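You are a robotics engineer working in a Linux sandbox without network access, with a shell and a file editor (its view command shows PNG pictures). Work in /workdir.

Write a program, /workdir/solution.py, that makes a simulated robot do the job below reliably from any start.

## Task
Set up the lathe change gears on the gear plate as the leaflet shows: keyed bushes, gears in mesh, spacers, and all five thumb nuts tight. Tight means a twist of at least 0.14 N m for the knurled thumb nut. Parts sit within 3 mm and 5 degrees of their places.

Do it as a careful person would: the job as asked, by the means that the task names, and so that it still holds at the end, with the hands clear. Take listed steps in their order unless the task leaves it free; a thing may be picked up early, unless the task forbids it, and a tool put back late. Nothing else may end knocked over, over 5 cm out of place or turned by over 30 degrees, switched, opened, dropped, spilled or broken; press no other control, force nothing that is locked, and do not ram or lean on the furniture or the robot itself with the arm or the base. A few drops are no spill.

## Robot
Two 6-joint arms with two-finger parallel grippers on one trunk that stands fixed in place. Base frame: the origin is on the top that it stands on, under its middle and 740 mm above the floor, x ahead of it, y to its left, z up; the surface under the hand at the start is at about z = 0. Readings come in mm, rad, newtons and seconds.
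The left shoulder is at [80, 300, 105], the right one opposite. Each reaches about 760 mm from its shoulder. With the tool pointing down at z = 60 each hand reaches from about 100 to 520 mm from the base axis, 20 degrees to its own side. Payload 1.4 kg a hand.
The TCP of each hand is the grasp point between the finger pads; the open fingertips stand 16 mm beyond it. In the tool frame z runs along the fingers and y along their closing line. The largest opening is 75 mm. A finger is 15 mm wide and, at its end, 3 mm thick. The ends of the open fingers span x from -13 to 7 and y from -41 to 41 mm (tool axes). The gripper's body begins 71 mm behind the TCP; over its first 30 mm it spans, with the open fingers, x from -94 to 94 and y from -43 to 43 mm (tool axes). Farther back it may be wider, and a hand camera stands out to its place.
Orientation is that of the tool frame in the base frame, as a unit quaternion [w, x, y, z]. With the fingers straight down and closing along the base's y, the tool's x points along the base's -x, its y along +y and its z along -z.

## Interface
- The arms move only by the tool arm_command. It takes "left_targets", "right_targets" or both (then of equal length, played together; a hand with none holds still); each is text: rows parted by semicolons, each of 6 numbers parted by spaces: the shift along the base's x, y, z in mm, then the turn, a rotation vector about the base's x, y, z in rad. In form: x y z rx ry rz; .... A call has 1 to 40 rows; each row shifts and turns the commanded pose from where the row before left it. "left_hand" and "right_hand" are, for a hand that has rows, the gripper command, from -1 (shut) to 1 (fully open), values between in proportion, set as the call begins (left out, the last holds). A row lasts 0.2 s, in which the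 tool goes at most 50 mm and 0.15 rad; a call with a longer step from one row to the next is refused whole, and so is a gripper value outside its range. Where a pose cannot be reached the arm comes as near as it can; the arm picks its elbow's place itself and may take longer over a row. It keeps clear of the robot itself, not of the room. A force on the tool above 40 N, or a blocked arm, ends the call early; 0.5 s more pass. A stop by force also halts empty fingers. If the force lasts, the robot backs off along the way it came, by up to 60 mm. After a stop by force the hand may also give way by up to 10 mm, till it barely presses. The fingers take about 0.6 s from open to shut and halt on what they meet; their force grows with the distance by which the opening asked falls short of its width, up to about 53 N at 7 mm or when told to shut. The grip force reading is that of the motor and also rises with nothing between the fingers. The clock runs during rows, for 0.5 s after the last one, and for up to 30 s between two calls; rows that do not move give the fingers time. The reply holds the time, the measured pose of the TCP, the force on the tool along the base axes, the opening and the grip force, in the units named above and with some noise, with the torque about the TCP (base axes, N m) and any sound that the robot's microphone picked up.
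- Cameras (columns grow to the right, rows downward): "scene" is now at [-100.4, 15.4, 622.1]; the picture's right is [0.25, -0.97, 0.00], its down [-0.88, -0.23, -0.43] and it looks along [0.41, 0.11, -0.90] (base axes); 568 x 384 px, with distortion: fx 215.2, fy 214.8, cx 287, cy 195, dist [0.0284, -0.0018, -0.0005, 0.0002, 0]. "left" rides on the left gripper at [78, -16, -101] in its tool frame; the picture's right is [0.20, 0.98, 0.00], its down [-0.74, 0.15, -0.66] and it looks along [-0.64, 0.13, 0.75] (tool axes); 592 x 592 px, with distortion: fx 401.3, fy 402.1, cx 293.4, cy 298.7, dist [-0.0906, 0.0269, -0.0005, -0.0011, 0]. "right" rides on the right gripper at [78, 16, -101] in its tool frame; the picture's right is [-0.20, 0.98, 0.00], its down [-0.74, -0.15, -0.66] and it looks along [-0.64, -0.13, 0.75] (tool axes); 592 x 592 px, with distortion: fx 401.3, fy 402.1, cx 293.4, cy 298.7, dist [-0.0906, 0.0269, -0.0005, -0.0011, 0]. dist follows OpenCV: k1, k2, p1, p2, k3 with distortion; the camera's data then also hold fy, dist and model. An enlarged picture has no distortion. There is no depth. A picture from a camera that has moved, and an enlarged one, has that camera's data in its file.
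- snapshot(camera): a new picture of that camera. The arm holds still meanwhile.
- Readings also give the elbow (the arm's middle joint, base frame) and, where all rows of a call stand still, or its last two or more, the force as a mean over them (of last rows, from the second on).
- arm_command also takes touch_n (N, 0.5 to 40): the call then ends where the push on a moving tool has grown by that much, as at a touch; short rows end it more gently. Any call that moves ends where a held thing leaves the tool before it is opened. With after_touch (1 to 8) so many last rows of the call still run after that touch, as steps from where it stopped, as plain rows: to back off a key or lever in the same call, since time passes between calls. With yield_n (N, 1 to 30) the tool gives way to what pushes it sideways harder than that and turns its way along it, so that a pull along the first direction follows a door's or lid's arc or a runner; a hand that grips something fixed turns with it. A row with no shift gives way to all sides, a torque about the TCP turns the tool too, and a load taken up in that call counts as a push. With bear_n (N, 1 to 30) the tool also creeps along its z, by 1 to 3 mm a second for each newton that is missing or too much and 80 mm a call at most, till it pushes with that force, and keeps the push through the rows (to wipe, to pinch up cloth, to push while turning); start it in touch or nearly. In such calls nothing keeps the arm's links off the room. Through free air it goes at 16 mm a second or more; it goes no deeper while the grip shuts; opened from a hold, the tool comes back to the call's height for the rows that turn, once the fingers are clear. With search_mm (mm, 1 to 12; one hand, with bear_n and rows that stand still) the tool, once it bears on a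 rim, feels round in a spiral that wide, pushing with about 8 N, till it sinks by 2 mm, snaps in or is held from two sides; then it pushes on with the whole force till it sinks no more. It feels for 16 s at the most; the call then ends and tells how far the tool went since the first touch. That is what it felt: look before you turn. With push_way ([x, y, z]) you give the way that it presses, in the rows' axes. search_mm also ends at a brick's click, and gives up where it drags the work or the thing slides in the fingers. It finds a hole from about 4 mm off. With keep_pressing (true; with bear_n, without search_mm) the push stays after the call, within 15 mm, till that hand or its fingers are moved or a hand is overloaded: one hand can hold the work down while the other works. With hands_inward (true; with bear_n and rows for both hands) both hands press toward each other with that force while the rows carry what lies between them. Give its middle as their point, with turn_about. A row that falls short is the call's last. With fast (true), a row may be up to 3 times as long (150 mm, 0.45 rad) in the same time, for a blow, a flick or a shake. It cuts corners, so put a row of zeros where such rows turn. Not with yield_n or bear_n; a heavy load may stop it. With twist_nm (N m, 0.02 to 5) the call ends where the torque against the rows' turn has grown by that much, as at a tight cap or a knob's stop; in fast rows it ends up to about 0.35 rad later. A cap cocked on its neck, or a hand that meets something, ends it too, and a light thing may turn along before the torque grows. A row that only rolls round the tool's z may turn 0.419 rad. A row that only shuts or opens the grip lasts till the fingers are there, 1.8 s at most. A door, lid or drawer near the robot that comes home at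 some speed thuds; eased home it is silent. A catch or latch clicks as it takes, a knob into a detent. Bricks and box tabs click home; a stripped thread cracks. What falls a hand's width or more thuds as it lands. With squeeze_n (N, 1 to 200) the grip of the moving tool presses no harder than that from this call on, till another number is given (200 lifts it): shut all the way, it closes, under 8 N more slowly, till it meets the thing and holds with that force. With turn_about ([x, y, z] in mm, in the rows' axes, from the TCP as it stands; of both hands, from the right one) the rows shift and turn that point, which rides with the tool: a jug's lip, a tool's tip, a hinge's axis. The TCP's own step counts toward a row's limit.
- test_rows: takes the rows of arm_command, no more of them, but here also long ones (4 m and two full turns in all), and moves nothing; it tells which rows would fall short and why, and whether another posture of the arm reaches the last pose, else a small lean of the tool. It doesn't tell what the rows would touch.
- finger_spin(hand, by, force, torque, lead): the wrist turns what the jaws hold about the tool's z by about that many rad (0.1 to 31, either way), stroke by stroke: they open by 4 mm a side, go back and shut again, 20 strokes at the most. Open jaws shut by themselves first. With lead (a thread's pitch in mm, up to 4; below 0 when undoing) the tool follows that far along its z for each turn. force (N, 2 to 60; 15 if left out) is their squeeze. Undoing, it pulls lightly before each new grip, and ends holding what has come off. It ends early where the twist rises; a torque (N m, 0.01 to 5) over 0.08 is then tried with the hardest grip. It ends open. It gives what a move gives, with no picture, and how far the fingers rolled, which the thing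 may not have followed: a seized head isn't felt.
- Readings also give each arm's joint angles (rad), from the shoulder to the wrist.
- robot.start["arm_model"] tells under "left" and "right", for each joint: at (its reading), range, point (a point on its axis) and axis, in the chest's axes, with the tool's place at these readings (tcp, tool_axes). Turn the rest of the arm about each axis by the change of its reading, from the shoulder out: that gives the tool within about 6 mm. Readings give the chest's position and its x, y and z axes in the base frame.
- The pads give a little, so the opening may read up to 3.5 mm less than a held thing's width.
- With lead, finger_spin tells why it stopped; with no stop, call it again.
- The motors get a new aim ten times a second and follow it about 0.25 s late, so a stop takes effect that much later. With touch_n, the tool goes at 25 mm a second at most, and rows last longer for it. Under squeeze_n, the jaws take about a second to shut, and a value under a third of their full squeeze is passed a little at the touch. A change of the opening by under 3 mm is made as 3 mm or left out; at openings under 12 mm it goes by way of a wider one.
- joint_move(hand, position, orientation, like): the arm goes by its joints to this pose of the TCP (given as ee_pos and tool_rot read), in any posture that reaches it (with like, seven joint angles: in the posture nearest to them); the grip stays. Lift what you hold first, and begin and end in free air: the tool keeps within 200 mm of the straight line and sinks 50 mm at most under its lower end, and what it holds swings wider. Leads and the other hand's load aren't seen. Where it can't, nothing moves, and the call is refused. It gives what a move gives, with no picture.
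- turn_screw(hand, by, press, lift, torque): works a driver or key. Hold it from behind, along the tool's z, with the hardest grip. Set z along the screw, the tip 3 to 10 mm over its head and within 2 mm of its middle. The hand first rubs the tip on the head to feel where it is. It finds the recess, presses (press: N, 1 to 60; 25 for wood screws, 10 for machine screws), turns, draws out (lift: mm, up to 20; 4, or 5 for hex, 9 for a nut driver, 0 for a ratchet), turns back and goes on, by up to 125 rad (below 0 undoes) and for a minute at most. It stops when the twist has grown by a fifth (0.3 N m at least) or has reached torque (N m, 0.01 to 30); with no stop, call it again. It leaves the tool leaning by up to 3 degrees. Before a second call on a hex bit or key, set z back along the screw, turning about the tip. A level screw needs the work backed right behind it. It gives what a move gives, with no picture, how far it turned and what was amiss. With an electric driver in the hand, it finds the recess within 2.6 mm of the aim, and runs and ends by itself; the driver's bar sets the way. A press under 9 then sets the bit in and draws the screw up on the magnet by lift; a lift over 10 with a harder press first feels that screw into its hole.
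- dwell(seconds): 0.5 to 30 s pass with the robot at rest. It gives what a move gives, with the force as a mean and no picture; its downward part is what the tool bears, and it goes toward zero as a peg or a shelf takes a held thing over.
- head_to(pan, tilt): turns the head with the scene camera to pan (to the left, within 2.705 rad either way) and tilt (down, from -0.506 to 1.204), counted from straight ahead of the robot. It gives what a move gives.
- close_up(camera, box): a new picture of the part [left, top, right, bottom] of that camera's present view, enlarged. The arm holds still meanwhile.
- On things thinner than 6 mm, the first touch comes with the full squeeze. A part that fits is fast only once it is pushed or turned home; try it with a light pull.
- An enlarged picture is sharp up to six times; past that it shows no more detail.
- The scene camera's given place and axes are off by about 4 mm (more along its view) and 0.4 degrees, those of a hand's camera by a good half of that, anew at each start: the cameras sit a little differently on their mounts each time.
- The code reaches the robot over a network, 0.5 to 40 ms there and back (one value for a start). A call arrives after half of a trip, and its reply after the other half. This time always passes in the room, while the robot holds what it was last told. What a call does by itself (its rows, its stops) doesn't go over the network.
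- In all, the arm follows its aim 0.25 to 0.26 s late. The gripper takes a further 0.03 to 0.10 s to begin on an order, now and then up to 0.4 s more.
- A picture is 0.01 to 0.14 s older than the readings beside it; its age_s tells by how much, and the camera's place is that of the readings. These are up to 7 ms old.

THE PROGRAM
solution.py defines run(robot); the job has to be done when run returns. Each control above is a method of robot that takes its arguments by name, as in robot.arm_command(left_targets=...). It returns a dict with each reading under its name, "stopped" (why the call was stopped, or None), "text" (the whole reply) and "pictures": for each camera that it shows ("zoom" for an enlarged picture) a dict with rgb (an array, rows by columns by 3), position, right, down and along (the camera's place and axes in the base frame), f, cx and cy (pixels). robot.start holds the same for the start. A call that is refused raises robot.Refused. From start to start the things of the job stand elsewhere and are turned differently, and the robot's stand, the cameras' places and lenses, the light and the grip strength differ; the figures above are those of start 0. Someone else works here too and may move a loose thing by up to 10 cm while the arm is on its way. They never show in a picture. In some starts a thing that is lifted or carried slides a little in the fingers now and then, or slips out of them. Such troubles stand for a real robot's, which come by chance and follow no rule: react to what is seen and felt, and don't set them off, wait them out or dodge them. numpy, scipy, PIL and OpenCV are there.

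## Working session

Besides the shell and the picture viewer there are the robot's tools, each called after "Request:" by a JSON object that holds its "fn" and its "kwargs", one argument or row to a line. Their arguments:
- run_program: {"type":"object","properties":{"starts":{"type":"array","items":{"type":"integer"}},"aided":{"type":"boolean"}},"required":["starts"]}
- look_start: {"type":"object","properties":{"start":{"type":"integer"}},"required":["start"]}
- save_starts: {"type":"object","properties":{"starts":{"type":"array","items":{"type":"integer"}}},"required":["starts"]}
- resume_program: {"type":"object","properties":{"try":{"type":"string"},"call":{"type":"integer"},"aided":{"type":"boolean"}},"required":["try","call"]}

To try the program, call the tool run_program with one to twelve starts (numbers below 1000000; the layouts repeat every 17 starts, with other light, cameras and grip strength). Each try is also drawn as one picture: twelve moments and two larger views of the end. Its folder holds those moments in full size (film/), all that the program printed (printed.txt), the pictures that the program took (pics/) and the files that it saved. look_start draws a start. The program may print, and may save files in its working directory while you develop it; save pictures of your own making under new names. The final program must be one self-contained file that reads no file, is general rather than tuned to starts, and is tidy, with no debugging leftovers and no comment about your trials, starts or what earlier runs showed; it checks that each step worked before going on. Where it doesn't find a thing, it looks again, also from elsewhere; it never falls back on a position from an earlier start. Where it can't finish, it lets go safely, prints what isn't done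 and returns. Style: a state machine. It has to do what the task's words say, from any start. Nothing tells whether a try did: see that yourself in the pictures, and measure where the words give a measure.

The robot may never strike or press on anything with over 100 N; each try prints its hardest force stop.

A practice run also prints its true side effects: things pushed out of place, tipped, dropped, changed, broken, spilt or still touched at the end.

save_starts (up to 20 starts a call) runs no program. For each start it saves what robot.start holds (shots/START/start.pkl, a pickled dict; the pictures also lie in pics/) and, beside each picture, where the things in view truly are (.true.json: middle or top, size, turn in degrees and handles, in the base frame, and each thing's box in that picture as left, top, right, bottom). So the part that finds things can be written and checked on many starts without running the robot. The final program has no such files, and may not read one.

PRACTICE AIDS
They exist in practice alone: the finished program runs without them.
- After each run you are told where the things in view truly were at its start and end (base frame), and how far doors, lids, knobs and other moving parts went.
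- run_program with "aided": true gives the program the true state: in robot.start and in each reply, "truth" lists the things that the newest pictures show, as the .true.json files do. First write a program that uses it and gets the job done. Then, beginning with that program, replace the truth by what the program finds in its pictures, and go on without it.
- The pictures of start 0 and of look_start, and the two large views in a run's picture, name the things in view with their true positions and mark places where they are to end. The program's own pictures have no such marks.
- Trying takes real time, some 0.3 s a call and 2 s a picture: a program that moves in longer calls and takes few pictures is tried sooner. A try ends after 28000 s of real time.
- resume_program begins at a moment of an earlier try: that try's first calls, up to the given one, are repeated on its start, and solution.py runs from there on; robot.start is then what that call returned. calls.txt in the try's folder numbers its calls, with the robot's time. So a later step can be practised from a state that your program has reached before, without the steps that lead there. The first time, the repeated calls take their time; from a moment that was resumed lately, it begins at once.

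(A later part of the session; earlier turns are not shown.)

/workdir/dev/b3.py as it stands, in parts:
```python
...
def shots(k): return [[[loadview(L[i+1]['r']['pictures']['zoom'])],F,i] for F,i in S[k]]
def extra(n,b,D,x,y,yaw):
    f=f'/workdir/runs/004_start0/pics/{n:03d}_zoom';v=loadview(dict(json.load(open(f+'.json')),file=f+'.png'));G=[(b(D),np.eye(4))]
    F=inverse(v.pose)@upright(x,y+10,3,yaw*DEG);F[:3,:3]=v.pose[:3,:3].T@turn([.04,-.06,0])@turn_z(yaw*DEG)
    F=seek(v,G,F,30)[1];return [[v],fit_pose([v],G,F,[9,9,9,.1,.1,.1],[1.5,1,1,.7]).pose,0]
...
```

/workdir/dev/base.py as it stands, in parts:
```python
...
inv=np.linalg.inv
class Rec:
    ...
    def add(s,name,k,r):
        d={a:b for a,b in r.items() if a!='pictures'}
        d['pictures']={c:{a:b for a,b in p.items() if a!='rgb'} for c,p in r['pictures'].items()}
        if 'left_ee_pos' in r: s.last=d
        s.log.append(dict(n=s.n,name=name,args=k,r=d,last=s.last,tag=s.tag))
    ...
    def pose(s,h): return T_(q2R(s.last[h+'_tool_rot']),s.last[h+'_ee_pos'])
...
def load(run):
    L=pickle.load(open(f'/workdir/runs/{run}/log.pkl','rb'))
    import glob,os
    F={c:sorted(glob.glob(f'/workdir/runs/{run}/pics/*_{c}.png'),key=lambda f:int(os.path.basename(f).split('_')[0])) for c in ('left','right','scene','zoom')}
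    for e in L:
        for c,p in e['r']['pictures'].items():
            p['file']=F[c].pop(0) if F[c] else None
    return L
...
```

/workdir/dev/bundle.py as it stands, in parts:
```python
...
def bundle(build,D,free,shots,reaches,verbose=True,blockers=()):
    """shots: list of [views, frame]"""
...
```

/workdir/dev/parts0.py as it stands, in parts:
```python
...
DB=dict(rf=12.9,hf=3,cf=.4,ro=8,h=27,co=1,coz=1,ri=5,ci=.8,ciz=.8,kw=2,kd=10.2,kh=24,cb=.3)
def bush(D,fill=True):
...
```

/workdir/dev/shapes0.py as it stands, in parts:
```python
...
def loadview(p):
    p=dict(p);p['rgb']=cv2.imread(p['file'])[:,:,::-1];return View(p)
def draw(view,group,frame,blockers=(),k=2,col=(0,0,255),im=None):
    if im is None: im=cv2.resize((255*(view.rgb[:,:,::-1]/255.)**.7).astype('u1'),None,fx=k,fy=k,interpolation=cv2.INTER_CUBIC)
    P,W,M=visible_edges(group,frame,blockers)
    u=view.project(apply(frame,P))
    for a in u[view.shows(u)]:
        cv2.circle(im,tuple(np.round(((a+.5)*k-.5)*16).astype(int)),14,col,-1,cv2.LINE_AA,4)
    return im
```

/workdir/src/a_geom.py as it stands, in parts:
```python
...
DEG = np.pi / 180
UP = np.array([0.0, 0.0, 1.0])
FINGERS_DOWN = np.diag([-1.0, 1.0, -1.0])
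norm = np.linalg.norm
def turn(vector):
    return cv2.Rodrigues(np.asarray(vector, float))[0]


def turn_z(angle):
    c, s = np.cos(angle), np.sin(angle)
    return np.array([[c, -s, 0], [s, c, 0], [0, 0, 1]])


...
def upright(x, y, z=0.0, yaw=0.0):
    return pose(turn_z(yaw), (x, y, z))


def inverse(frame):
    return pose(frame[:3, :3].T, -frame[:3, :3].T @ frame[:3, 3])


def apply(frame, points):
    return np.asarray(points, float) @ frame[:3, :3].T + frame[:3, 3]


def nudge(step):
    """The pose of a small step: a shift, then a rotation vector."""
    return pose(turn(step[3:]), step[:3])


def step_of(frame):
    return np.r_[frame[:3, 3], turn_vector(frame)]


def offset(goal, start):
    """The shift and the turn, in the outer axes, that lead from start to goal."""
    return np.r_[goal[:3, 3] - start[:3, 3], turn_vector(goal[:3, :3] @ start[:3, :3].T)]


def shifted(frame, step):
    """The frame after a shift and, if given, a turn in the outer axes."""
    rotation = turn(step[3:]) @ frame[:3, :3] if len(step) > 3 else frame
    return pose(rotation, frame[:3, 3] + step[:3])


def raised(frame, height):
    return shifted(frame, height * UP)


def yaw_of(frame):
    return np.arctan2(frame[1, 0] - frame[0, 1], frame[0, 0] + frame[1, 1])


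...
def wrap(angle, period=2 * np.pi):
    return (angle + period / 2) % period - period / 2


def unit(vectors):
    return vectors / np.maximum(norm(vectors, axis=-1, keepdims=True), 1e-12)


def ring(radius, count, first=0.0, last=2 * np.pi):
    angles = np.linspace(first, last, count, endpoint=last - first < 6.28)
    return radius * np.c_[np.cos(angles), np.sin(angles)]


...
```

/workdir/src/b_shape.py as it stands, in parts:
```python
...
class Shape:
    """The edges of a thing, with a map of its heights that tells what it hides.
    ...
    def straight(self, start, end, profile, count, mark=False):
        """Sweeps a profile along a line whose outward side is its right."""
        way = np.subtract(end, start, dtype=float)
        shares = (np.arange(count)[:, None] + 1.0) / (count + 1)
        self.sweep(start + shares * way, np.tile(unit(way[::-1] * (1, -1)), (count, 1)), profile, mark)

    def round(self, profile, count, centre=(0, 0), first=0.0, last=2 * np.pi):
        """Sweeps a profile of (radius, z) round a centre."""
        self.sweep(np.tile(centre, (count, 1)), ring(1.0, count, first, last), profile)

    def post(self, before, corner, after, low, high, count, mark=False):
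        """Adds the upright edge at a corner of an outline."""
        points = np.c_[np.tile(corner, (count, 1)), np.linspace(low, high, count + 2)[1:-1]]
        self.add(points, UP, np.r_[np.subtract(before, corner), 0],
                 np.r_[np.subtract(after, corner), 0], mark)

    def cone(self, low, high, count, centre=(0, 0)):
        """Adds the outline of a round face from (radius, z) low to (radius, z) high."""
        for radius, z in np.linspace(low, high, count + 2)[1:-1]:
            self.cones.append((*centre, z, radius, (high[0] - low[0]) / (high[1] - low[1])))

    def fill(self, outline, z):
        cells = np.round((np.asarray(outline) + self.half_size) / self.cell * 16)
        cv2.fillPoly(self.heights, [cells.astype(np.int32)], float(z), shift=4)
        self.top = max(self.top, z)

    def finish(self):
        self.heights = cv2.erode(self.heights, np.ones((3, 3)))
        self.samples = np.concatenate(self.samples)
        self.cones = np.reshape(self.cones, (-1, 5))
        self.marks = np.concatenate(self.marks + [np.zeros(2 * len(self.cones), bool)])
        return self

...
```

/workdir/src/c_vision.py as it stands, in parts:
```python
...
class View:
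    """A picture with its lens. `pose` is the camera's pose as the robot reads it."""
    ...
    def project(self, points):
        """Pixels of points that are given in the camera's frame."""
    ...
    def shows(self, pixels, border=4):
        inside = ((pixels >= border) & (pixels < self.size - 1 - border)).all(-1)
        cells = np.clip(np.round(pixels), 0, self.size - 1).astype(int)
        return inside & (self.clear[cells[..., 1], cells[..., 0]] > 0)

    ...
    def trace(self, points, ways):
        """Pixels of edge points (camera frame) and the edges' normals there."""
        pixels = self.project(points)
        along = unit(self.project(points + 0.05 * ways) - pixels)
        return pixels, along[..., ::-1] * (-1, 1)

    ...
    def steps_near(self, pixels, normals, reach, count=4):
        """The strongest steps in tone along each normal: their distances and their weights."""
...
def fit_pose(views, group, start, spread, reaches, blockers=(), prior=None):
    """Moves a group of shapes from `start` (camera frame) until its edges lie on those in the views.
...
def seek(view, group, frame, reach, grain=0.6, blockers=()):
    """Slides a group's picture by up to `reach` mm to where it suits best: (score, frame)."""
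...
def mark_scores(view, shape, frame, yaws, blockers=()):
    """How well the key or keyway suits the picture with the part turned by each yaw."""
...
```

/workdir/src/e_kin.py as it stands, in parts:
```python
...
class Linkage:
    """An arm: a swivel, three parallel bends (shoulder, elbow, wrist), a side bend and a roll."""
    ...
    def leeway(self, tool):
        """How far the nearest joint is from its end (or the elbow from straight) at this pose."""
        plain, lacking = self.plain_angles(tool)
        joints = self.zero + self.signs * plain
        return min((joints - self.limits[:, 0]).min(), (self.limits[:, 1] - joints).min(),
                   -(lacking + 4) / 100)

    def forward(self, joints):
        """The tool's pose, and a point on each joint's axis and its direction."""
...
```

View /workdir/tmp/m.png

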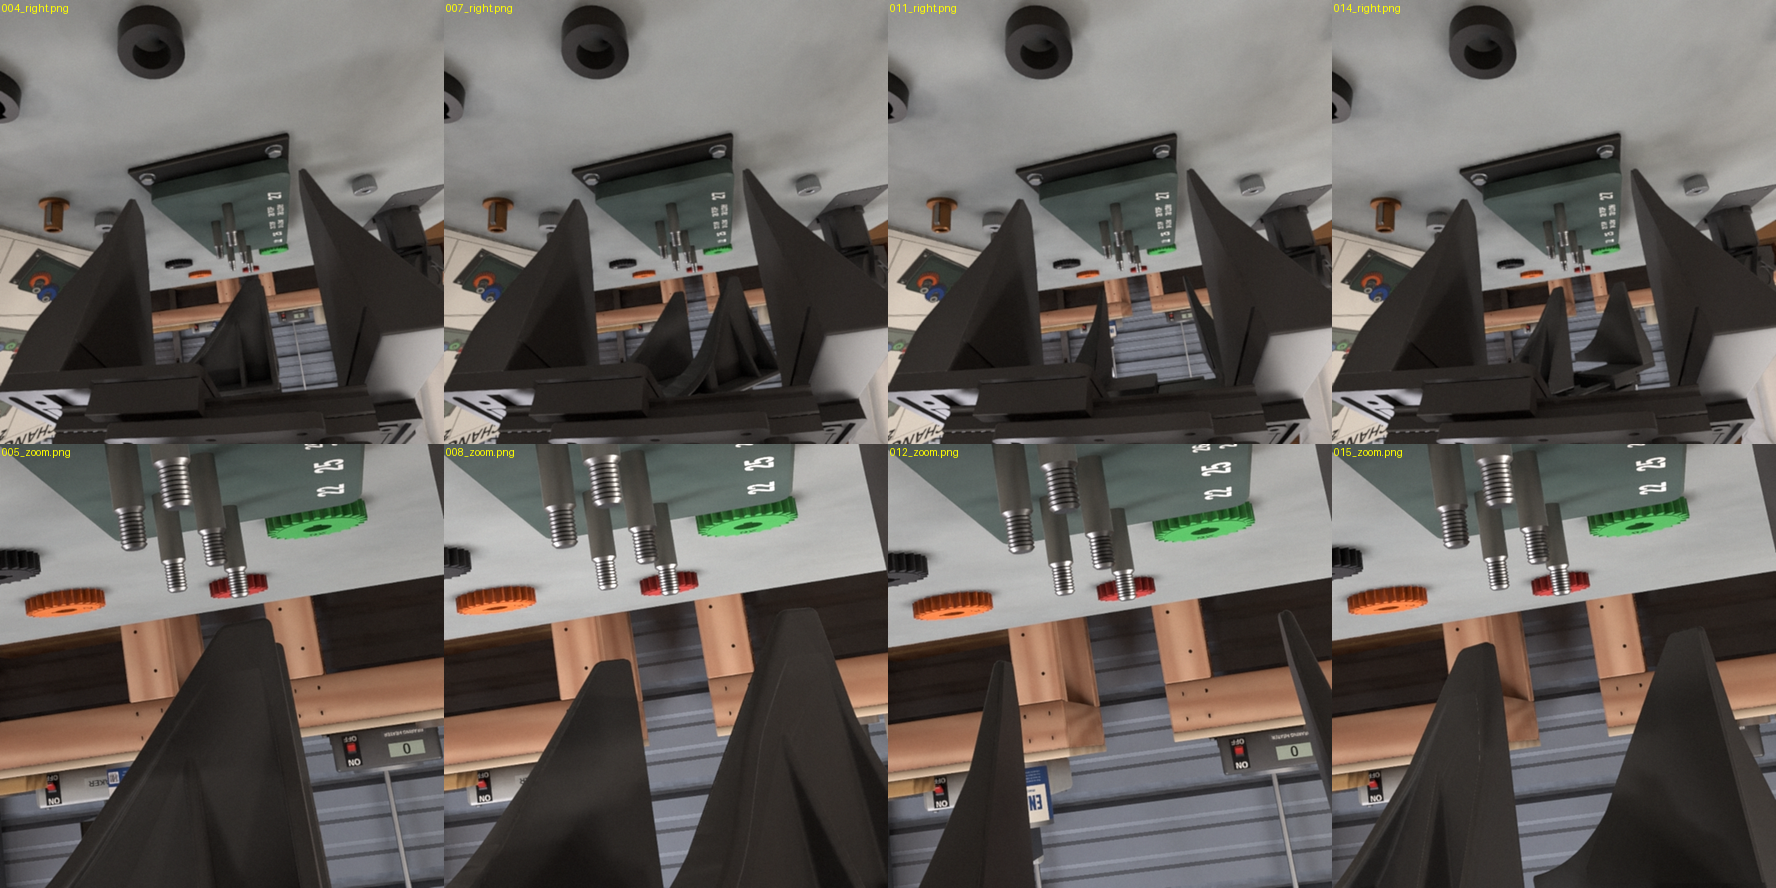

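```bash
cd /workdir/dev; cat > c1.py <<'EOF'
from base import load,pickle,time,json,q2R
from parts0 import *
np.set_printoptions(precision=2,suppress=True,linewidth=220)
L=load('006_start0')
# nominal mounts
Mn={}
for h in('left','right'):
    A=[]
    for i in range(17):
        s=pickle.load(open(f'/workdir/shots/{i}/start.pkl','rb'));m=s['arm_model'][h]
        u,_,v=np.linalg.svd(np.transpose(m['tool_axes']));E=pose(u@v,np.add(m['tcp'],[0,0,105]))
        A.append(step_of(inverse(E)@View(s['pictures'][h]).pose))
    print(h,np.mean(A,0).round(4).tolist(),np.std(A,0)*[1,1,1,57,57,57]);Mn[h]=nudge(np.mean(A,0))
sh={'left':[],'right':[]}
for i,e in enumerate(L):
    if e['tag']=='fingers' and e['name']=='snapshot':
        h=e['args']['camera'];sh[h].append((e['last'][h+'_grip_width'],loadview(e['r']['pictures'][h]),loadview(L[i+1]['r']['pictures']['zoom'])))
print([s[0] for s in sh['left']])
def outline(v):
    g=cv2.GaussianBlur(v.rgb.mean(2),(0,0),1);return g
ims=[cv2.resize((255*np.clip(sh['left'][k][1].rgb[190:520,:,::-1]/150.,0,1)**.8).astype('u1'),None,fx=1.5,fy=1.5) for k in (0,3)]
cv2.imwrite('/workdir/tmp/m.png',np.hstack(ims))
pickle.dump(Mn,open('/workdir/tmp/Mn.pkl','wb'))
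EOF
python3 c1.py
```

```text
left [78.1414, -16.3994, -99.8424, -0.5996, -0.4881, 1.3037] [0.38 0.44 0.11 0.06 0.06 0.03]
right [78.2215, 16.2599, -100.3938, -0.5149, -0.6326, 1.6898] [0.17 0.18 0.12 0.06 0.07 0.04]
[75.1, 59.9, 45.1, 30.0, 15.1, 0.0]
```

View /workdir/tmp/m.png

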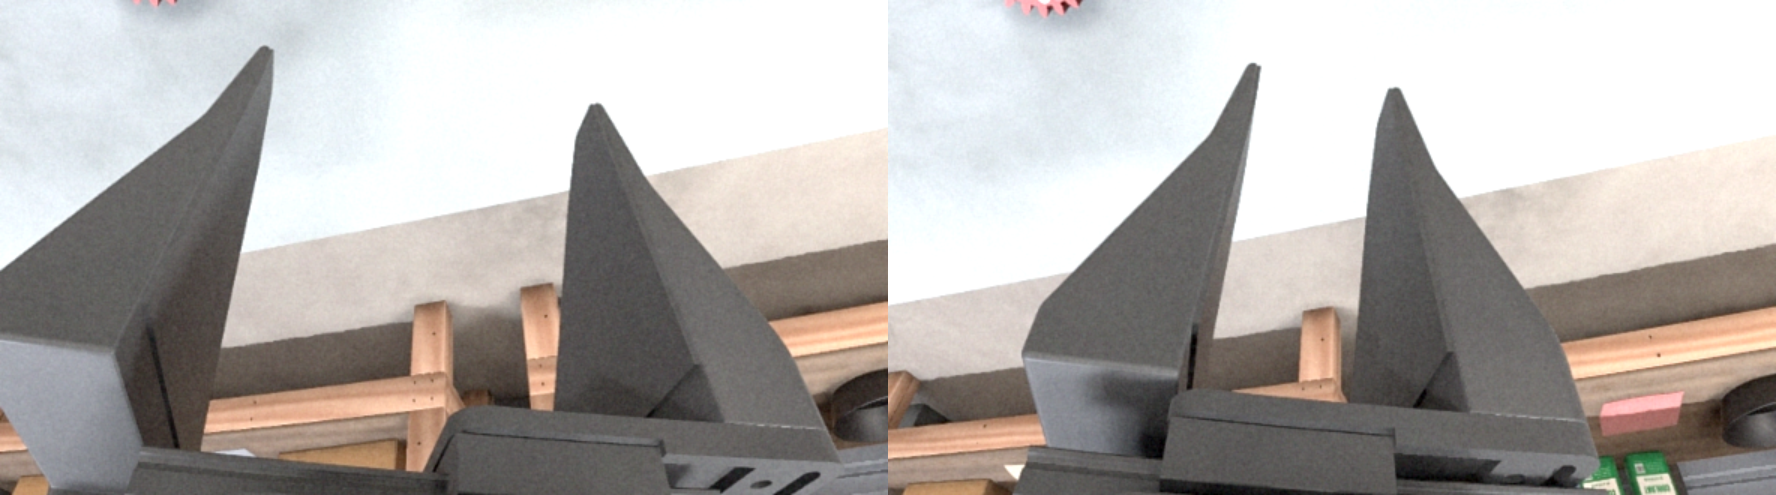

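```bash
cd /workdir/dev; cat > c2.py <<'EOF'
exec(open('c1.py').read().split('def outline')[0])
from scipy.optimize import least_squares
v=sh['left'][0][1]
def tri(obs):
    f=lambda X:np.ravel([v.project(apply(inverse(Mn['left']),[X[0],s*(g/2+X[1]),X[2]]))-(np.array(u)/1.5+[0,190]) for s,g,u in obs])
    r=least_squares(f,[0,0,0.]);return r.x,np.abs(r.fun).max()
print('tipf',tri([(-1,75,(266,47)),(1,75,(597,103)),(-1,30,(366,64)),(1,30,(507,88))]))
print('tipb',tri([(-1,75,(271,84)),(1,75,(577,138)),(1,30,(491,123))]))
print('kink',tri([(-1,75,(205,116)),(1,75,(651,185)),(-1,30,(324,134)),(1,30,(548,170))]))
print('otop',tri([(1,75,(783,348)),(-1,30,(155,303)),(1,30,(655,323))]),tri([(1,75,(783,348)),(1,30,(655,323))]))
print('itop',tri([(-1,75,(112,348)),(-1,30,(291,372))]))
# joint fit with all start pictures
sets=[(h,[(g,x) for g,a,b in sh[h] for x in (a,b)]) for h in sh]
for i in range(1,17):
    s=pickle.load(open(f'/workdir/shots/{i}/start.pkl','rb'))
    sets+=[(h,[(s[h+'_grip_width'],View(s['pictures'][h]))]) for h in sh]
# vertices: tip back, back mid, back far, tip front inner, tip front outer, kink, outer far, front far
V=np.array([(-3.5,0,15.5),(-13,0,0),(-36,1.5,-35),(3.5,0,15.5),(3.5,2,15.5),(7,5,-2),(14,19,-38),(14,1.5,-38)],float)
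SEG=[(0,1,8),(1,2,14),(0,3,3),(4,5,12),(5,6,16),(3,4,2)]
def samples(V,g,h):
    P=[];W=[]
    for s in(-1,1):
        for a,b,n in SEG:
            if a<2 and s*Mn[h][1,3]>g/2-8: continue
            t=(np.arange(n)[:,None]+1)/(n+1);p=V[a]+t*(V[b]-V[a]);P.append((p+[0,g/2,0])*[1,s,1]);W.append(np.tile(unit(V[b]-V[a])*[1,s,1],(n,1)))
    return np.vstack(P),np.vstack(W)
Fs=[inverse(Mn[h]) for h,_ in sets]
for it,reach in enumerate([4]*4+[3]*5+[2]*5+[1]*8+[.6]*8):
    m=V.size;H=np.eye(m)*(1e6 if it<2 else 1);b=np.zeros(m);keep=[];rs=[]
    for (h,vs),F in zip(sets,Fs):
        A=np.zeros((6+m,6+m));G=np.zeros(6+m)
        for g,v in vs:
            P,W=samples(V,g,h);dP=np.stack([samples(V+e.reshape(V.shape),g,h)[0]-P for e in np.eye(m)],-1)
            C=apply(F,P);u,n=v.trace(C,W@F[:3,:3].T);ok=v.shows(u);u,n,C=u[ok],n[ok],C[ok];scale=v.focal[0]/np.median(C[:,2]);span=max(2.5,reach*scale)
            pl,st=v.steps_near(u,n,span);odds=st*np.exp(-.5*(pl/(.45*span))**2);tot=odds.sum(1)+1e-9;miss=(odds*pl).sum(1)/tot;w=tot/(tot+.25)/(.36+(.08*scale)**2)
            sl=np.stack([((v.project(C+.01*a)-u)*n).sum(1)/.01 for a in F[:3,:3].T],1)
            J=np.c_[sl,np.cross(P[ok],sl),np.einsum('ni,nik->nk',sl,dP[ok])];A+=J.T@(J*w[:,None]);G+=J.T@(w*miss);rs+=list(abs(miss)/scale)
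        S=np.diag(np.array([2,2,2,.004,.004,.004])**-2.);G[:6]-=S@step_of(Mn[h]@F)
        Ai=np.linalg.inv(A[:6,:6]+S);B=A[:6,6:];H+=A[6:,6:]-B.T@Ai@B;b+=G[6:]-B.T@Ai@G[:6];keep.append((Ai,B,G[:6]))
    d=np.linalg.solve(H,b);V+=d.reshape(V.shape);Fs=[F@nudge(Ai@(g-B@d)) for F,(Ai,B,g) in zip(Fs,keep)]
print(np.percentile(rs,[50,90]));print(V.round(2).tolist())
X=np.array([step_of(Mn[h]@F)/[1,1,1,DEG,DEG,DEG] for (h,_),F in zip(sets,Fs)]);print(X[:2],X[::2].mean(0),X[1::2].mean(0),X.std(0),abs(X).max(0))
EOF
python3 c2.py
cat > b4.py <<'EOF'
src=open('b3.py').read();exec(src.split('for N in (26')[0])
sh=shots(('bush',0))[2:]
DB.update(hf=3,cf=.35,ro=7.85,h=26.6,co=.9,coz=1,ri=5.1,ci=.75,ciz=.9,kw=1.9,kd=10.1,kh=22.3)
sh+=[extra(1,bush,DB,347,-283,150),extra(2,bush,DB,387,-207,-148),extra(4,bush,DB,460,-267,157)]
bundle(bush,DB,['kh','h','kd'],sh,[1.5]*8+[1]*4)
D=bundle(bush,DB,[k for k in DB if k not in('rf','cb')],sh,[.6]*4+[.4]*8+[.25]*8)
ims=[draw(s[0][0],[(bush(D),np.eye(4))],s[1],k=1.5)[150:750,200:790] for s in sh[-3:]]
cv2.imwrite('/workdir/tmp/m.png',np.hstack(ims))
EOF
python3 b4.py
```

```text
left [78.1414, -16.3994, -99.8424, -0.5996, -0.4881, 1.3037] [0.38 0.44 0.11 0.06 0.06 0.03]
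right [78.2215, 16.2599, -100.3938, -0.5149, -0.6326, 1.6898] [0.17 0.18 0.12 0.06 0.07 0.04]
[75.1, 59.9, 45.1, 30.0, 15.1, 0.0]
tipf (array([-0.87,  3.35, 24.87]), np.float64(3.3240714917854177))
tipb (array([-13.51,   2.8 ,  26.97]), np.float64(3.077270427895826))
kink (array([ 0.43,  9.04, -5.63]), np.float64(2.9513876589761594))
otop (array([ -8.58,  30.18, -39.21]), np.float64(13.98866826519486)) (array([  9.71,  15.56, -49.67]), np.float64(3.935382502223547))
itop (array([  5.53,   5.8 , -60.04]), np.float64(0.46491321835117105))
[0.02 0.11]
[[-5.54, 0.04, 15.55], [-18.0, 0.03, 1.6], [-45.11, 1.81, -28.79], [4.63, 0.12, 15.62], [5.28, 2.68, 15.93], [5.58, 7.47, -11.89], [5.95, 18.56, -39.17], [14.0, 1.5, -38.0]]
[[-1.6  -1.42  2.67  0.21  0.21 -0.08]
 [ 0.42 -1.59 -3.18  0.21  0.13 -0.09]] [-0.86 -0.34  0.88 -0.04 -0.01 -0.01] [ 0.85  0.23 -0.87  0.08  0.01 -0.01] [1.84 1.63 2.28 0.15 0.12 0.11] [4.42 4.17 7.16 0.32 0.28 0.31]
med res 0.082 kh=22.36(0.15) h=26.38(0.11) kd=10.20(0.03)
med res 0.023 hf=2.08(0.71) cf=0.26(0.71) ro=7.86(0.01) h=25.35(0.12) co=0.89(0.01) coz=1.06(0.03) ri=5.12(0.01) ci=0.70(0.01) ciz=0.97(0.03) kw=1.88(0.01) kd=10.11(0.03) kh=20.84(0.14)
```

View /workdir/tmp/m.png

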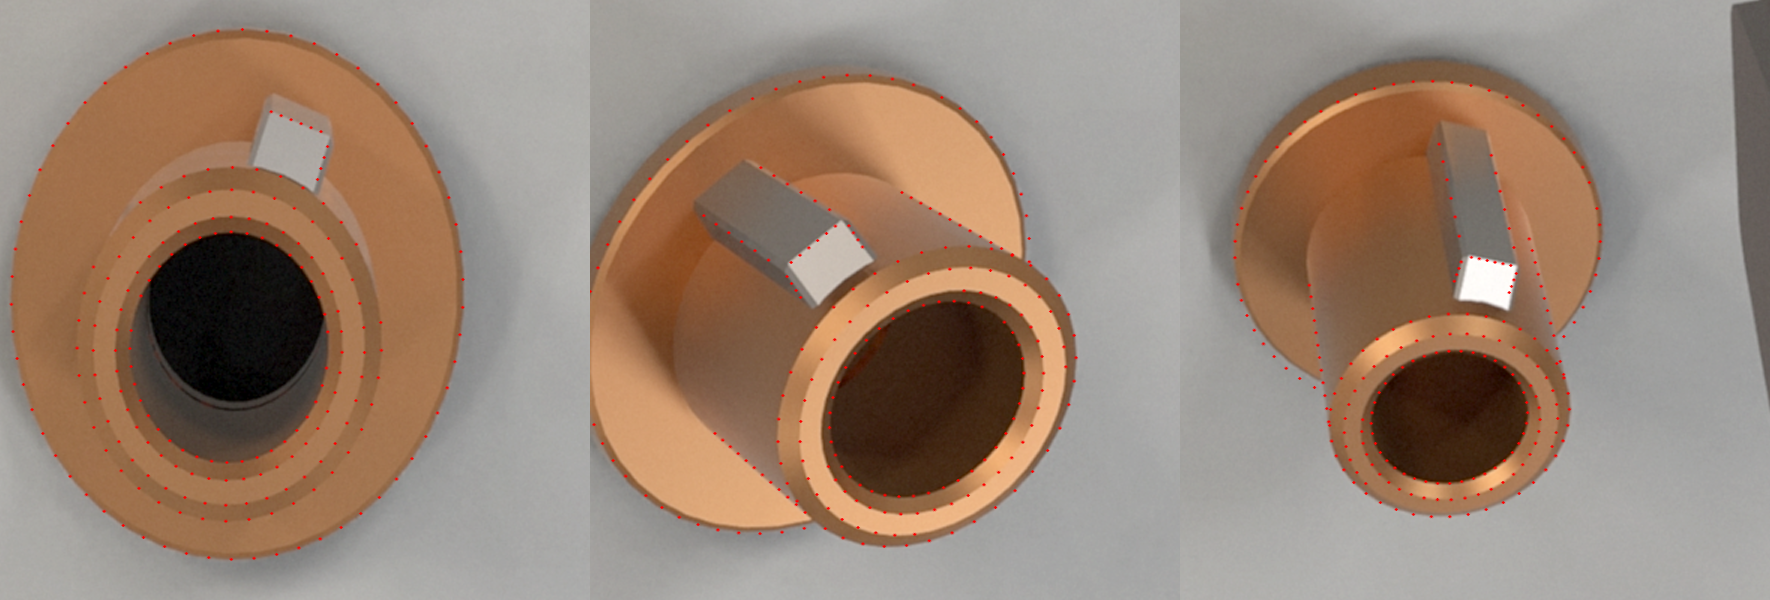

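```bash
cd /workdir; cat > src/d_parts.py <<'EOF'
from c_vision import *
# ---------------------------------------------------------------- the kit

PLATE_HALF = np.array([150.24, 62.0])
PLATE_TOP = 21.2
STUD_TOP = 60.0
STUDS = np.array([(-90.96, 0.95), (-48.15, 20.91), (-3.52, 0.09), (47.44, 18.66), (90.24, -1.29)])
FLANGE = 3.3
BUSH_HEIGHT = 26.8
GEAR_HEIGHT = 11.0
NUT_HEIGHT = 14.5
SQUARE = np.array([(-1, -1), (1, -1), (1, 1), (-1, 1), (-1, -1)])


def plate_shape():
    shape = Shape((153, 66), 0.25)
    foot = SQUARE * PLATE_HALF + (0, 1.94)
    corners = SQUARE * (117.97, 47.7)
    side = [(0, 6.2), (10.74, 6.2), (10.74, PLATE_TOP - 2.2), (8.68, PLATE_TOP), (0, PLATE_TOP)]
    quarters = [((k + 2) * np.pi / 2, (k + 3) * np.pi / 2) for k in range(4)]
    shape.fill(foot, 3.8)
    for k in range(4):
        shape.straight(foot[k], foot[k + 1], [(-9, 0), (0, 0), (0, 3.8), (-2, 3.8)], (50, 22)[k % 2])
        shape.straight(corners[k], corners[k + 1], side, (44, 20)[k % 2])
        shape.round(side, 6, corners[k], *quarters[k])
        bolt = SQUARE[k] * (139.75, 50.37) + (0, 1.94)
        shape.round([(12, 5.5), (6.4, 5.5), (5, 5.5)], 14, bolt)
        shape.fill(ring(4.6, 12) + bolt, 10)
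    for radius, z in side[2:4]:
        shape.fill(np.vstack([ring(radius, 8, *quarters[k]) + corners[k] for k in range(4)]), z)
    for stud in STUDS:
        shape.round([(0, PLATE_TOP), (4.86, PLATE_TOP), (4.86, 47.9), (3, STUD_TOP), (0, STUD_TOP)], 16, stud)
        shape.cone((4.86, PLATE_TOP), (4.86, 47.9), 8, stud)
        shape.fill(ring(4.86, 24) + stud, 47.9)
        shape.fill(ring(3.7, 24) + stud, STUD_TOP - 1)
    return shape.finish()


def add_keyed_bore(shape, radius, wall):
    half, depth = 2.32, radius + 2.54
    gap = np.arcsin(half / radius)
    mouth = radius * np.cos(gap)
    shape.round([(wall, 0), (radius, 0), (radius, GEAR_HEIGHT), (wall, GEAR_HEIGHT)], 40,
                first=gap + 0.08, last=2 * np.pi - gap - 0.08)
    keyway = [(mouth, -half), (depth, -half), (depth, half), (mouth, half)]
    for start, end, count in zip(keyway, keyway[1:], (4, 6, 4)):
        shape.straight(start, end, [(0, 0), (0, GEAR_HEIGHT), (3, GEAR_HEIGHT)], count, mark=True)
    shape.fill(ring(radius, 48), -1)
    shape.fill(keyway, -1)


def spacer_shape():
    shape = Shape((15, 15), 0.1)
    shape.round([(8, 0), (13.92, 0), (13.92, GEAR_HEIGHT), (8, GEAR_HEIGHT)], 60)
    shape.cone((13.92, 0), (13.92, GEAR_HEIGHT), 5)
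    shape.fill(ring(13.92, 64), GEAR_HEIGHT)
    add_keyed_bore(shape, 8.07, 13.92)
    return shape.finish()


def gear_shape(teeth):
    """A gear of module 2, whose pitch radius equals its count of teeth. A tooth faces the keyway."""
    shape = Shape((teeth + 3, teeth + 3), 0.1)
    flank = np.array([(-2.52, 1.62), (-1, 1.6), (0, 1.34), (1, 0.98), (2, 0.47)]) + (teeth, 0)
    tooth = np.vstack([flank * (1, -1), flank[::-1]])
    outline = np.vstack([tooth @ turn_z(2 * np.pi * k / teeth)[:2, :2].T for k in range(teeth)])
    side = [(-2, 0.45), (0, 0.45), (0, 10.42), (-2, 10.42)]
    for k, (corner, after) in enumerate(zip(outline, np.roll(outline, -1, 0))):
        shape.straight(corner, after, side if 1 < k % 10 < 7 else side[1:], 1)
        if k % 10 in (4, 5):
            shape.post(outline[k - 1], corner, after, 0, GEAR_HEIGHT, 2)
    shape.fill(outline, 10.42)
    shape.fill(ring(teeth - 3.5, 64), GEAR_HEIGHT)
    add_keyed_bore(shape, 8.07, teeth - 3)
    return shape.finish()


def bush_shape():
    shape, top = Shape((14, 14), 0.1), BUSH_HEIGHT
    shape.round([(8, 0.3), (12.9, 0.3), (12.9, FLANGE - 0.3), (7.86, FLANGE)], 60)
    shape.round([(7.86, FLANGE), (7.86, top - 1.05), (6.97, top), (5.82, top), (5.12, top - 0.96),
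                 (5.12, 0)], 40)
    shape.cone((7.86, FLANGE), (7.86, top - 1), 12)
    key = [(7.6, -1.88), (10.1, -1.88), (10.1, 1.88), (7.6, 1.88)]
    shape.straight(key[1], key[2], [(0, FLANGE), (0, top - 4.5), (-2.5, top - 2)], 6, mark=True)
    for k in (1, 2):
        shape.post(*key[k - 1:k + 2], FLANGE, top - 4.5, 6, mark=True)
        ramp = np.linspace((*key[k], top - 4.5), (7.6, key[k][1], top - 2), 6)[1:-1]
        shape.add(ramp, unit(ramp[1] - ramp[0]), -5 * UP, np.array([0, -2 * key[k][1], 0]), mark=True)
    for outline, z in [(ring(12.6, 64), FLANGE - 0.3), (key, top - 4.5), (ring(7.86, 48), top - 1.05),
                       (ring(6.97, 48), top), (ring(5.82, 48), top - 0.96), (ring(5.12, 48), -1)]:
        shape.fill(outline, z)
    return shape.finish()


def nut_shape():
    shape, top = Shape((13, 13), 0.1), NUT_HEIGHT
    outline = ring(1, 64) * np.tile([12, 11.3], 32)[:, None]
    for corner, after in zip(outline, np.roll(outline, -1, 0)):
        shape.straight(corner, after, [(-3, 1.2), (0, 1.2), (0, top - 0.7), (-6, top)], 1)
    shape.round([(11, top), (4.88, top), (4.16, top - 0.88), (4.16, 0)], 32)
    shape.cone((11.95, 0), (11.95, top), 6)
    for edge, z in [(outline, top - 0.7), (ring(10.8, 48), top), (ring(4.88, 48), top - 0.88),
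                    (ring(4.16, 48), -1)]:
        shape.fill(edge, z)
    return shape.finish()


@dataclass(eq=False)
class Kind:
    name: str
    shape: Shape
    radius: float
    height: float
    width: float              # between the fingers
    tips: float               # the fingertips' height over its underside when it is held
    teeth: int = 0            # teeth or ribs round it
    keyed: bool = True


PLATE = plate_shape()
BUSH = Kind("keyed bush", bush_shape(), 13, BUSH_HEIGHT, 15.7, 9)
SPACER = Kind("spacer", spacer_shape(), 14, GEAR_HEIGHT, 27.8, 2.5)
NUT = Kind("thumb nut", nut_shape(), 12, NUT_HEIGHT, 24, 3.5, teeth=32, keyed=False)
GEARS = {n: Kind(f"gear {n}", gear_shape(n), n + 2, GEAR_HEIGHT, 2 * n + 4, 2.5, teeth=n)
         for n in (20, 22, 24, 25, 26, 27, 28)}
EOF
cat > src/f_arm.py <<'EOF'
from d_parts import *
from e_kin import *
# ---------------------------------------------------------------- an arm with its hand and camera

FINGERTIP = 16.0
FULL_OPENING = 75.0
STICKING = np.array([5, 14, -13, 8, 8, 8]) * 1e-3
FINGER_BACK = np.array([(4.63, 0.12, 15.62), (-5.54, 0.04, 15.55), (-18, 0.03, 1.6), (-45.11, 1.81, -28.79)])
FINGER_FRONT = np.array([(4.63, 0.12, 15.62), (5.28, 2.68, 15.93), (5.58, 7.47, -11.89), (5.95, 18.56, -39.17)])
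FINGER_ROOT = np.array([(6, 1, -12), (6, 26, -56), (6, 26, -72), (6, 1, -72), (-70, 1, -58), (-70, 26, -72)])


def finger_points(points, side, opening):
    return (points + (0, opening / 2, 0)) * (1, side, 1)


def fingers_shape(opening):
    """The outlines of both fingers as the hand's camera sees them, in the tool's frame."""
    shape = Shape((1, 1), 1)
    for side, outline in itertools.product((-1, 1), (FINGER_BACK, FINGER_FRONT)):
        corners = finger_points(outline, side, opening)
        for start, end in zip(corners, corners[1:]):
            points = np.linspace(start, end, int(4 + norm(end - start)))[1:-1]
            shape.add(points, unit(end - start), UP + 0.3, UP + 0.3)
    return shape.finish()


class Setback(Exception):
    """A step did not work out."""


class Arm:
    """Moves a hand by its true pose, which it learns to tell from the readings as it sees things."""

    def __init__(self, robot, side):
        self.robot, self.side, self.reply = robot, side, robot.start
        self.linkage = Linkage(robot.start["arm_model"][side], robot.start["chest position"])
        self.aim = self.reading
        self.mount = inverse(self.reading) @ View(robot.start["pictures"][side]).pose
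        # Unknown: the joints' zeros, the sag of three of them, the base's place and the hand's seat.
        self.errors = np.zeros(18)
        self.doubt = np.diag(np.r_[np.array([1.5, 1, 1.5, 3, 3, 3]) * DEG, [0.7 * DEG] * 3,
                                   5, 5, 1.5, [0.15 * DEG] * 2, [1.0] * 3, 0.15 * DEG] ** 2)

    # ---- readings

    def read(self, name):
        return self.reply[f"{self.side}_{name}"]

    @property
    def reading(self):
        return pose(Rotation.from_quat(np.roll(self.read("tool_rot"), -1)).as_matrix(), self.read("ee_pos"))

    @property
    def opening(self):
        return self.read("grip_width")

    @property
    def tool(self):
        return self.true_pose(self.reading)

    @property
    def camera(self):
        return self.tool @ self.mount

    def true_pose(self, reading, errors=None):
        errors = self.errors if errors is None else errors
        _, points, axes = self.linkage.forward(self.linkage.joints(reading))
        reaches = norm(np.vstack([points, reading[:3, 3]])[:, :2] - self.linkage.base, axis=1)
        angles = errors[:6].copy()
        angles[1:4] += errors[6:9] * (reaches[[4, 4, 6]] - reaches[1:4] - (320, 230, 0)) / 200
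        frame = nudge(np.r_[errors[9:14], 0])
        for point, axis, angle in zip(points, axes, angles):
            rotation = turn(axis * angle)
            frame = frame @ pose(rotation, point - rotation @ point)
        return frame @ reading @ nudge(np.r_[errors[14:], 0, 0])

    def reading_for(self, tool):
        reading = tool
        for _ in range(3):
            reading = shifted(reading, offset(tool, self.true_pose(reading)))
        return reading

    def learn(self, fit, place, spread):
        """Takes in that a thing which stands at `place`, give or take `spread`, was seen as in `fit`."""
        def miss(errors):
            return step_of(inverse(place) @ self.true_pose(self.reading, errors) @ self.mount @ fit.pose)

        noise = np.linalg.inv(fit.weight + 1e-6 * np.eye(6)) * 9 + np.diag(np.square(spread))
        noise += np.diag(np.r_[[0.6] * 3, [0.15 * DEG] * 3] ** 2)
        errors = self.errors
        for _ in range(2):
            now = miss(errors)
            slope = np.transpose([(miss(errors + step) - now) / 1e-4 for step in 1e-4 * np.eye(len(errors))])
            gain = self.doubt @ slope.T @ np.linalg.inv(slope @ self.doubt @ slope.T + noise)
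            errors = self.errors - gain @ (now - slope @ (errors - self.errors))
        self.errors, self.doubt = errors, self.doubt - gain @ slope @ self.doubt

    # ---- motion

    def play(self, readings, **options):
        """Sends the hand through poses (as they would read), one a row. Tells if it got through."""
        for first in range(0, len(readings), 40):
            poses = [self.aim] + list(readings[first:first + 40])
            rows = ";".join(" ".join(f"{value:.5f}" for value in offset(after, before))
                            for before, after in zip(poses, poses[1:]))
            self.reply = self.robot.arm_command(**{f"{self.side}_targets": rows}, **options)
            self.aim = poses[-1]
            if self.reply["stopped"]:
                self.aim = self.reading
                return False
        return True

    def shaken(self, readings, strengths):
        """The poses with a to and fro of the joints laid over them, which undoes their sticking."""
        joints = self.linkage.joints(readings[-1])
        shake = offset(self.linkage.forward(joints + STICKING)[0], self.linkage.forward(joints)[0])
        return [shifted(reading, shake * strength * (-1) ** row)
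                for row, (reading, strength) in enumerate(zip(readings, strengths))]

    def line(self, tool, pace=30.0, start=None):
        """Readings along a straight way to a true pose, `pace` mm apart at most."""
        start = self.aim if start is None else start
        way = offset(self.reading_for(tool), start)
        count = int(max(norm(way[:3]), 250 * norm(way[3:])) / pace) + 1
        return [shifted(start, way * (row + 1) / count) for row in range(count)]

    def move(self, *tools, pace=30.0):
        readings = [self.aim]
        for tool in tools:
            readings += self.line(tool, pace, readings[-1])
        return self.play(readings[1:])

    def settle(self, tool, pace=12.0, within=0.6):
        """Brings the hand to a pose in free air as exactly as it can be done."""
        for _ in range(4):
            way = self.line(tool, pace)
            if not self.play(way + self.shaken([way[-1]] * 11, np.r_[np.linspace(2, 0.5, 10), 0])):
                return False
            miss = offset(self.reading, self.aim)
            self.aim = shifted(self.aim, miss * (1.0 if norm(miss[:3]) > 2 else 0.6))
            if norm(miss[:2]) < within and abs(miss[2]) < 1.5 * within and norm(miss[3:]) < within * DEG:
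                break
        return True

    def glide(self, tool, pace=1.5, linger=0, **options):
        """Moves slowly and without sticking, so that the hand follows the line and gives way easily."""
        way = self.line(tool, pace)
        strengths = np.r_[np.full(len(way) + linger, 1.5), 1.2, 0.9, 0.6, 0]
        return self.play(self.shaken(way + [way[-1]] * (linger + 4), strengths), **options)

    def grip(self, opening, force=200):
        self.play([self.aim], squeeze_n=force, **{f"{self.side}_hand": 2 * opening / FULL_OPENING - 1})

    # ---- pictures

    def look(self, at=None, radius=0.0):
        """A picture with the fingers masked; enlarged round the point `at` if that is given."""
        if at is None:
            view = self.wide = View(self.robot.snapshot(camera=self.side)["pictures"][self.side])
        else:
            seen = apply(inverse(self.camera), at)
            half = np.clip(1.1 * radius * self.wide.focal[0] / seen[2], 50, self.wide.size.min() / 2)
            middle = np.clip(self.wide.project(seen), half, self.wide.size - half)
            box = [int(value) for value in np.r_[middle - half, middle + half]]
            view = View(self.robot.close_up(camera=self.side, box=box)["pictures"]["zoom"])
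        margin = int(view.focal[0] / 80) + 1
        tip = np.vstack([FINGER_BACK[:3], FINGER_FRONT[:3]])
        rest = np.vstack([FINGER_BACK[2:], FINGER_FRONT[2:], FINGER_ROOT])
        for side, points in itertools.product((-1, 1), (tip, rest)):
            pixels = view.project(apply(inverse(self.mount), finger_points(points, side, self.opening)))
            hull = cv2.convexHull(np.round(pixels).astype(np.int32))
            cv2.fillConvexPoly(view.clear, hull, 0)
            cv2.polylines(view.clear, [hull], True, 0, margin)
        return view

    def find_mount(self):
        """Finds where the camera really sits from how it sees the fingers."""
        self.wide = View(self.robot.snapshot(camera=self.side)["pictures"][self.side])
        box = [int(value) for value in np.tile(self.wide.size, 2) * (0.24, 0.26, 0.76, 0.78)]
        views = [self.wide, View(self.robot.close_up(camera=self.side, box=box)["pictures"]["zoom"])]
        fingers = [(fingers_shape(self.opening), np.eye(4))]
        fit = fit_pose(views, fingers, inverse(self.mount), [3] * 3 + [0.2 * DEG] * 3,
                       [6, 5, 4, 3, 2, 1.5, 1, 0.6, 0.4])
        self.mount = inverse(fit.pose)
        return fit.share
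EOF
cat > dev/rec.py <<'EOF'
import pickle,time,numpy as np
np.set_printoptions(precision=2,suppress=True,linewidth=200)
class Spy:
    """records calls; passes through"""
    def __init__(s,robot):
        s._r=robot;s.start=robot.start;s.Refused=robot.Refused;s.n=0;s.f=open('log.txt','w');s.calls=open('replies.txt','w');s.clock=0
    def P(s,*a): print('[%d %.0fs]'%(s.n,s.clock),*a,file=s.f,flush=True)
    def __getattr__(s,name):
        def f(**k):
            s.n+=1;r=getattr(s._r,name)(**k);s.clock=r.get('clock',s.clock)
            print('==',s.n,name,{a:(b if len(str(b))<60 else str(b)[:40]+'..%d'%(str(b).count(';')+1)) for a,b in k.items()},'\n'+r['text'],file=s.calls,flush=True)
            extra=[l for l in r['text'].split('\n') if not l.startswith(('clock','left_','right_','chest','head pan','left joints allow','right joints allow','taken')) and 'times; it has' not in l]
            if extra or r['stopped']: s.P('   !',name,extra,r['stopped'])
            return r
        return f
EOF
cat > dev/sk.py <<'EOF'
import sys; sys.path[:0]=['/workdir/src']
from f_arm import *
from rec import *
I=np.eye(4)
def deg(x): return np.r_[x[:3],x[3:]/DEG]
def find(arm,kind,guess,reach,lean,blockers=(),key=True):
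    v=arm.look(apply(guess,[0,0,kind.height/2]),max(kind.radius,kind.height*.8)+reach+4)
    G=[(kind.shape,I)];F0=inverse(arm.camera)@guess
    yaws=np.arange(-3,3)*2*np.pi/6/kind.teeth if kind.teeth else [0]
    sc,F=max((seek(v,G,pose(F0@pose(turn_z(a)),F0[:3,3]*m),reach,.3 if kind is NUT else .6) for a in yaws for m in ((.96,1,1.04) if reach>10 else (1,))),key=lambda x:x[0])
    pr=pose(F0@pose(turn_z(yaw_of(inverse(F0)@F))),F[:3,3])
    f=fit_pose([v],G,pr,[9,9,9,lean,lean,.1 if kind.teeth else 1e-4],[1.5,1,.7])
    ms=np.zeros(1);F=f.pose
    if kind.keyed:
        yaws=np.arange(kind.teeth or 120)*2*np.pi/(kind.teeth or 120)
        if not key: yaws=yaws[abs(wrap(yaws))<.35]
        ms=mark_scores(v,kind.shape,f.pose,yaws);F=f.pose@pose(turn_z(yaws[ms.argmax()]))
    f=fit_pose([v],G,F,[9,9,9,lean,lean,.1],[.6,.4,.3])
    arm.robot.P('  find',kind.name,'%.2f %.2f %.2f'%(sc,f.share,ms.max()),'vs guess',deg(offset(arm.camera@f.pose,guess)))
    return f
def down(arm,x,y,z,roll=0):
    return pose(turn_z(np.arctan2(y-arm.linkage.base[1],x-arm.linkage.base[0])+roll)@FINGERS_DOWN,(x,y,z))
def see_plate(arm,plate,reach=3,blockers=()):
    v=arm.look();G=[(PLATE,I)];F=inverse(arm.camera)@plate
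    if reach>5: F=max((seek(v,G,pose(turn_z(a))@F,reach,1.5) for a in np.arange(-6,7,1.5)*DEG),key=lambda x:x[0])[1]
    f=fit_pose([v],G,F,[reach]*3+[reach/200]*3,([6,4,3] if reach>5 else [])+[2,1.5,1,.7,.5],blockers)
    arm.robot.P('  plate %.2f'%f.share,f.count,deg(step_of(inverse(plate)@arm.camera@f.pose)),'sd',deg(np.sqrt(np.diag(np.linalg.inv(f.weight+1e-9*np.eye(6))))))
    return f
def hop(arm,T,z=115):
    a=arm.tool.copy();a[2,3]=z;b=T.copy();b[2,3]=z;arm.move(a,b,T)
def pick(arm,kind,x,y,rel=None,force=200):
    """rel: yaw of tool minus yaw of key"""
    P=arm.robot.P
    arm.grip(min(75,kind.width+20))
    hop(arm,down(arm,x,y,kind.height+40))
    f=find(arm,kind,upright(x,y),20,.03);W=arm.camera@f.pose;yaw=yaw_of(W)
    arm.learn(f,upright(x,y,0,yaw),[2,2,.5,.005,.005,1])
    W=arm.camera@f.pose
    T=down(arm,*W[:2,3],0) if rel is None else pose(turn_z(yaw+rel)@FINGERS_DOWN,(*W[:2,3],0))
    P('leeway',arm.linkage.leeway(T))
    arm.settle(raised(T,kind.height+24),pace=25,within=2)
    f=find(arm,kind,W,4,.02,key=False);W=arm.camera@f.pose
    T[:3,3]=W[:3,3]+UP*(kind.tips+16)
    arm.glide(T,3);P('at grasp',deg(offset(arm.tool,T)),arm.read('wrist_force'))
    arm.grip(0,force);P('gripped',arm.opening,arm.read('grasp_force'),deg(offset(arm.tool,T)))
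    H=inverse(arm.tool)@W
    arm.move(raised(T,40),pace=15)
    f=find(arm,kind,arm.tool@H,3,.05,key=False);H=arm.mount@f.pose
    P('held',arm.opening,deg(step_of(pose(FINGERS_DOWN)@H)),H[:2,2]/DEG)
    return H
def lower(arm,kind,H,plate,i,z0,z1,yaw,step=3,blk=()):
    P=arm.robot.P
    goal=lambda z:plate@upright(*STUDS[i],z,yaw)@inverse(H)
    hop(arm,goal(z0+6));arm.settle(goal(z0+3),within=2)
    for k in range(2):
        plate=arm.camera@see_plate(arm,plate,3,[(kind.shape,inverse(plate)@arm.tool@H)]+list(blk)).pose
        H=arm.mount@find(arm,kind,arm.tool@H,1.5,.03,key=False).pose
        P('over',deg(offset(inverse(plate)@arm.tool@H,upright(*STUDS[i],z0+3,yaw))))
        if k==0: arm.settle(goal(z0+3),within=.5)
    for z in np.r_[np.arange(z0+3-step,z1,-step),z1-1,z1-4]:
        arm.glide(goal(z),1)
        P('z %.1f'%z,deg(offset(arm.tool,goal(z))),arm.read('wrist_force'),arm.opening)
    p2=arm.camera@see_plate(arm,plate,3,[(kind.shape,inverse(plate)@arm.tool@H)]+list(blk)).pose
    H2=arm.mount@find(arm,kind,arm.tool@H,3,.03,key=False).pose
    P('end',deg(offset(inverse(p2)@arm.tool@H2,upright(*STUDS[i],z1,yaw))))
    return plate
def release(arm,kind,plate,i,z,yaw):
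    arm.glide(arm.tool,2);arm.grip(kind.width+10);arm.glide(raised(arm.tool,36),4)
    arm.grip(75)
    p2=arm.camera@see_plate(arm,plate,3,[(kind.shape,upright(*STUDS[i],z,yaw))]).pose
    W=inverse(p2)@arm.camera@find(arm,kind,p2@upright(*STUDS[i],z,yaw),3,.01).pose
    arm.robot.P('released',deg(offset(W,upright(*STUDS[i],z,yaw))));return W
EOF
cat > solution.py <<'EOF'
import sys; sys.path[:0]=['/workdir/dev','/workdir/src']
from sk import *
def run(robot):
    r=Spy(robot);P=r.P
    arm=Arm(r,'left');m0=arm.mount;P('mount',arm.find_mount(),deg(offset(arm.mount,m0)))
    plate=upright(298,160.5,0,-np.pi/2)
    for y,roll in ((160,.5),(120,-.6),(200,1.3)):
        hop(arm,down(arm,290,y,120,roll),125)
        f=see_plate(arm,plate,25);arm.learn(f,plate,np.zeros(6))
    H=pick(arm,BUSH,444,37,rel=np.pi-.3)
    yaw=np.pi+np.pi/2
    lower(arm,BUSH,H,plate,2,STUD_TOP,PLATE_TOP,yaw,6)
    B=release(arm,BUSH,plate,2,PLATE_TOP,yaw)
    g=GEARS[24]
    H=pick(arm,g,439,157,rel=np.pi-.3)
    lower(arm,g,H,plate,2,STUD_TOP,PLATE_TOP+FLANGE,yaw_of(B),4,[(BUSH.shape,B)])
    release(arm,g,plate,2,PLATE_TOP+FLANGE,yaw_of(B))
    H=pick(arm,NUT,153,129)
    yaw=yaw_of(inverse(plate)@down(arm,296,160,50,1.5)@H)
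    plate=lower(arm,NUT,H,plate,2,STUD_TOP,52,yaw,2)
    arm.robot=None;pickle.dump((arm,H,plate),open('state.pkl','wb'))
EOF
```

```text
(no output)
```

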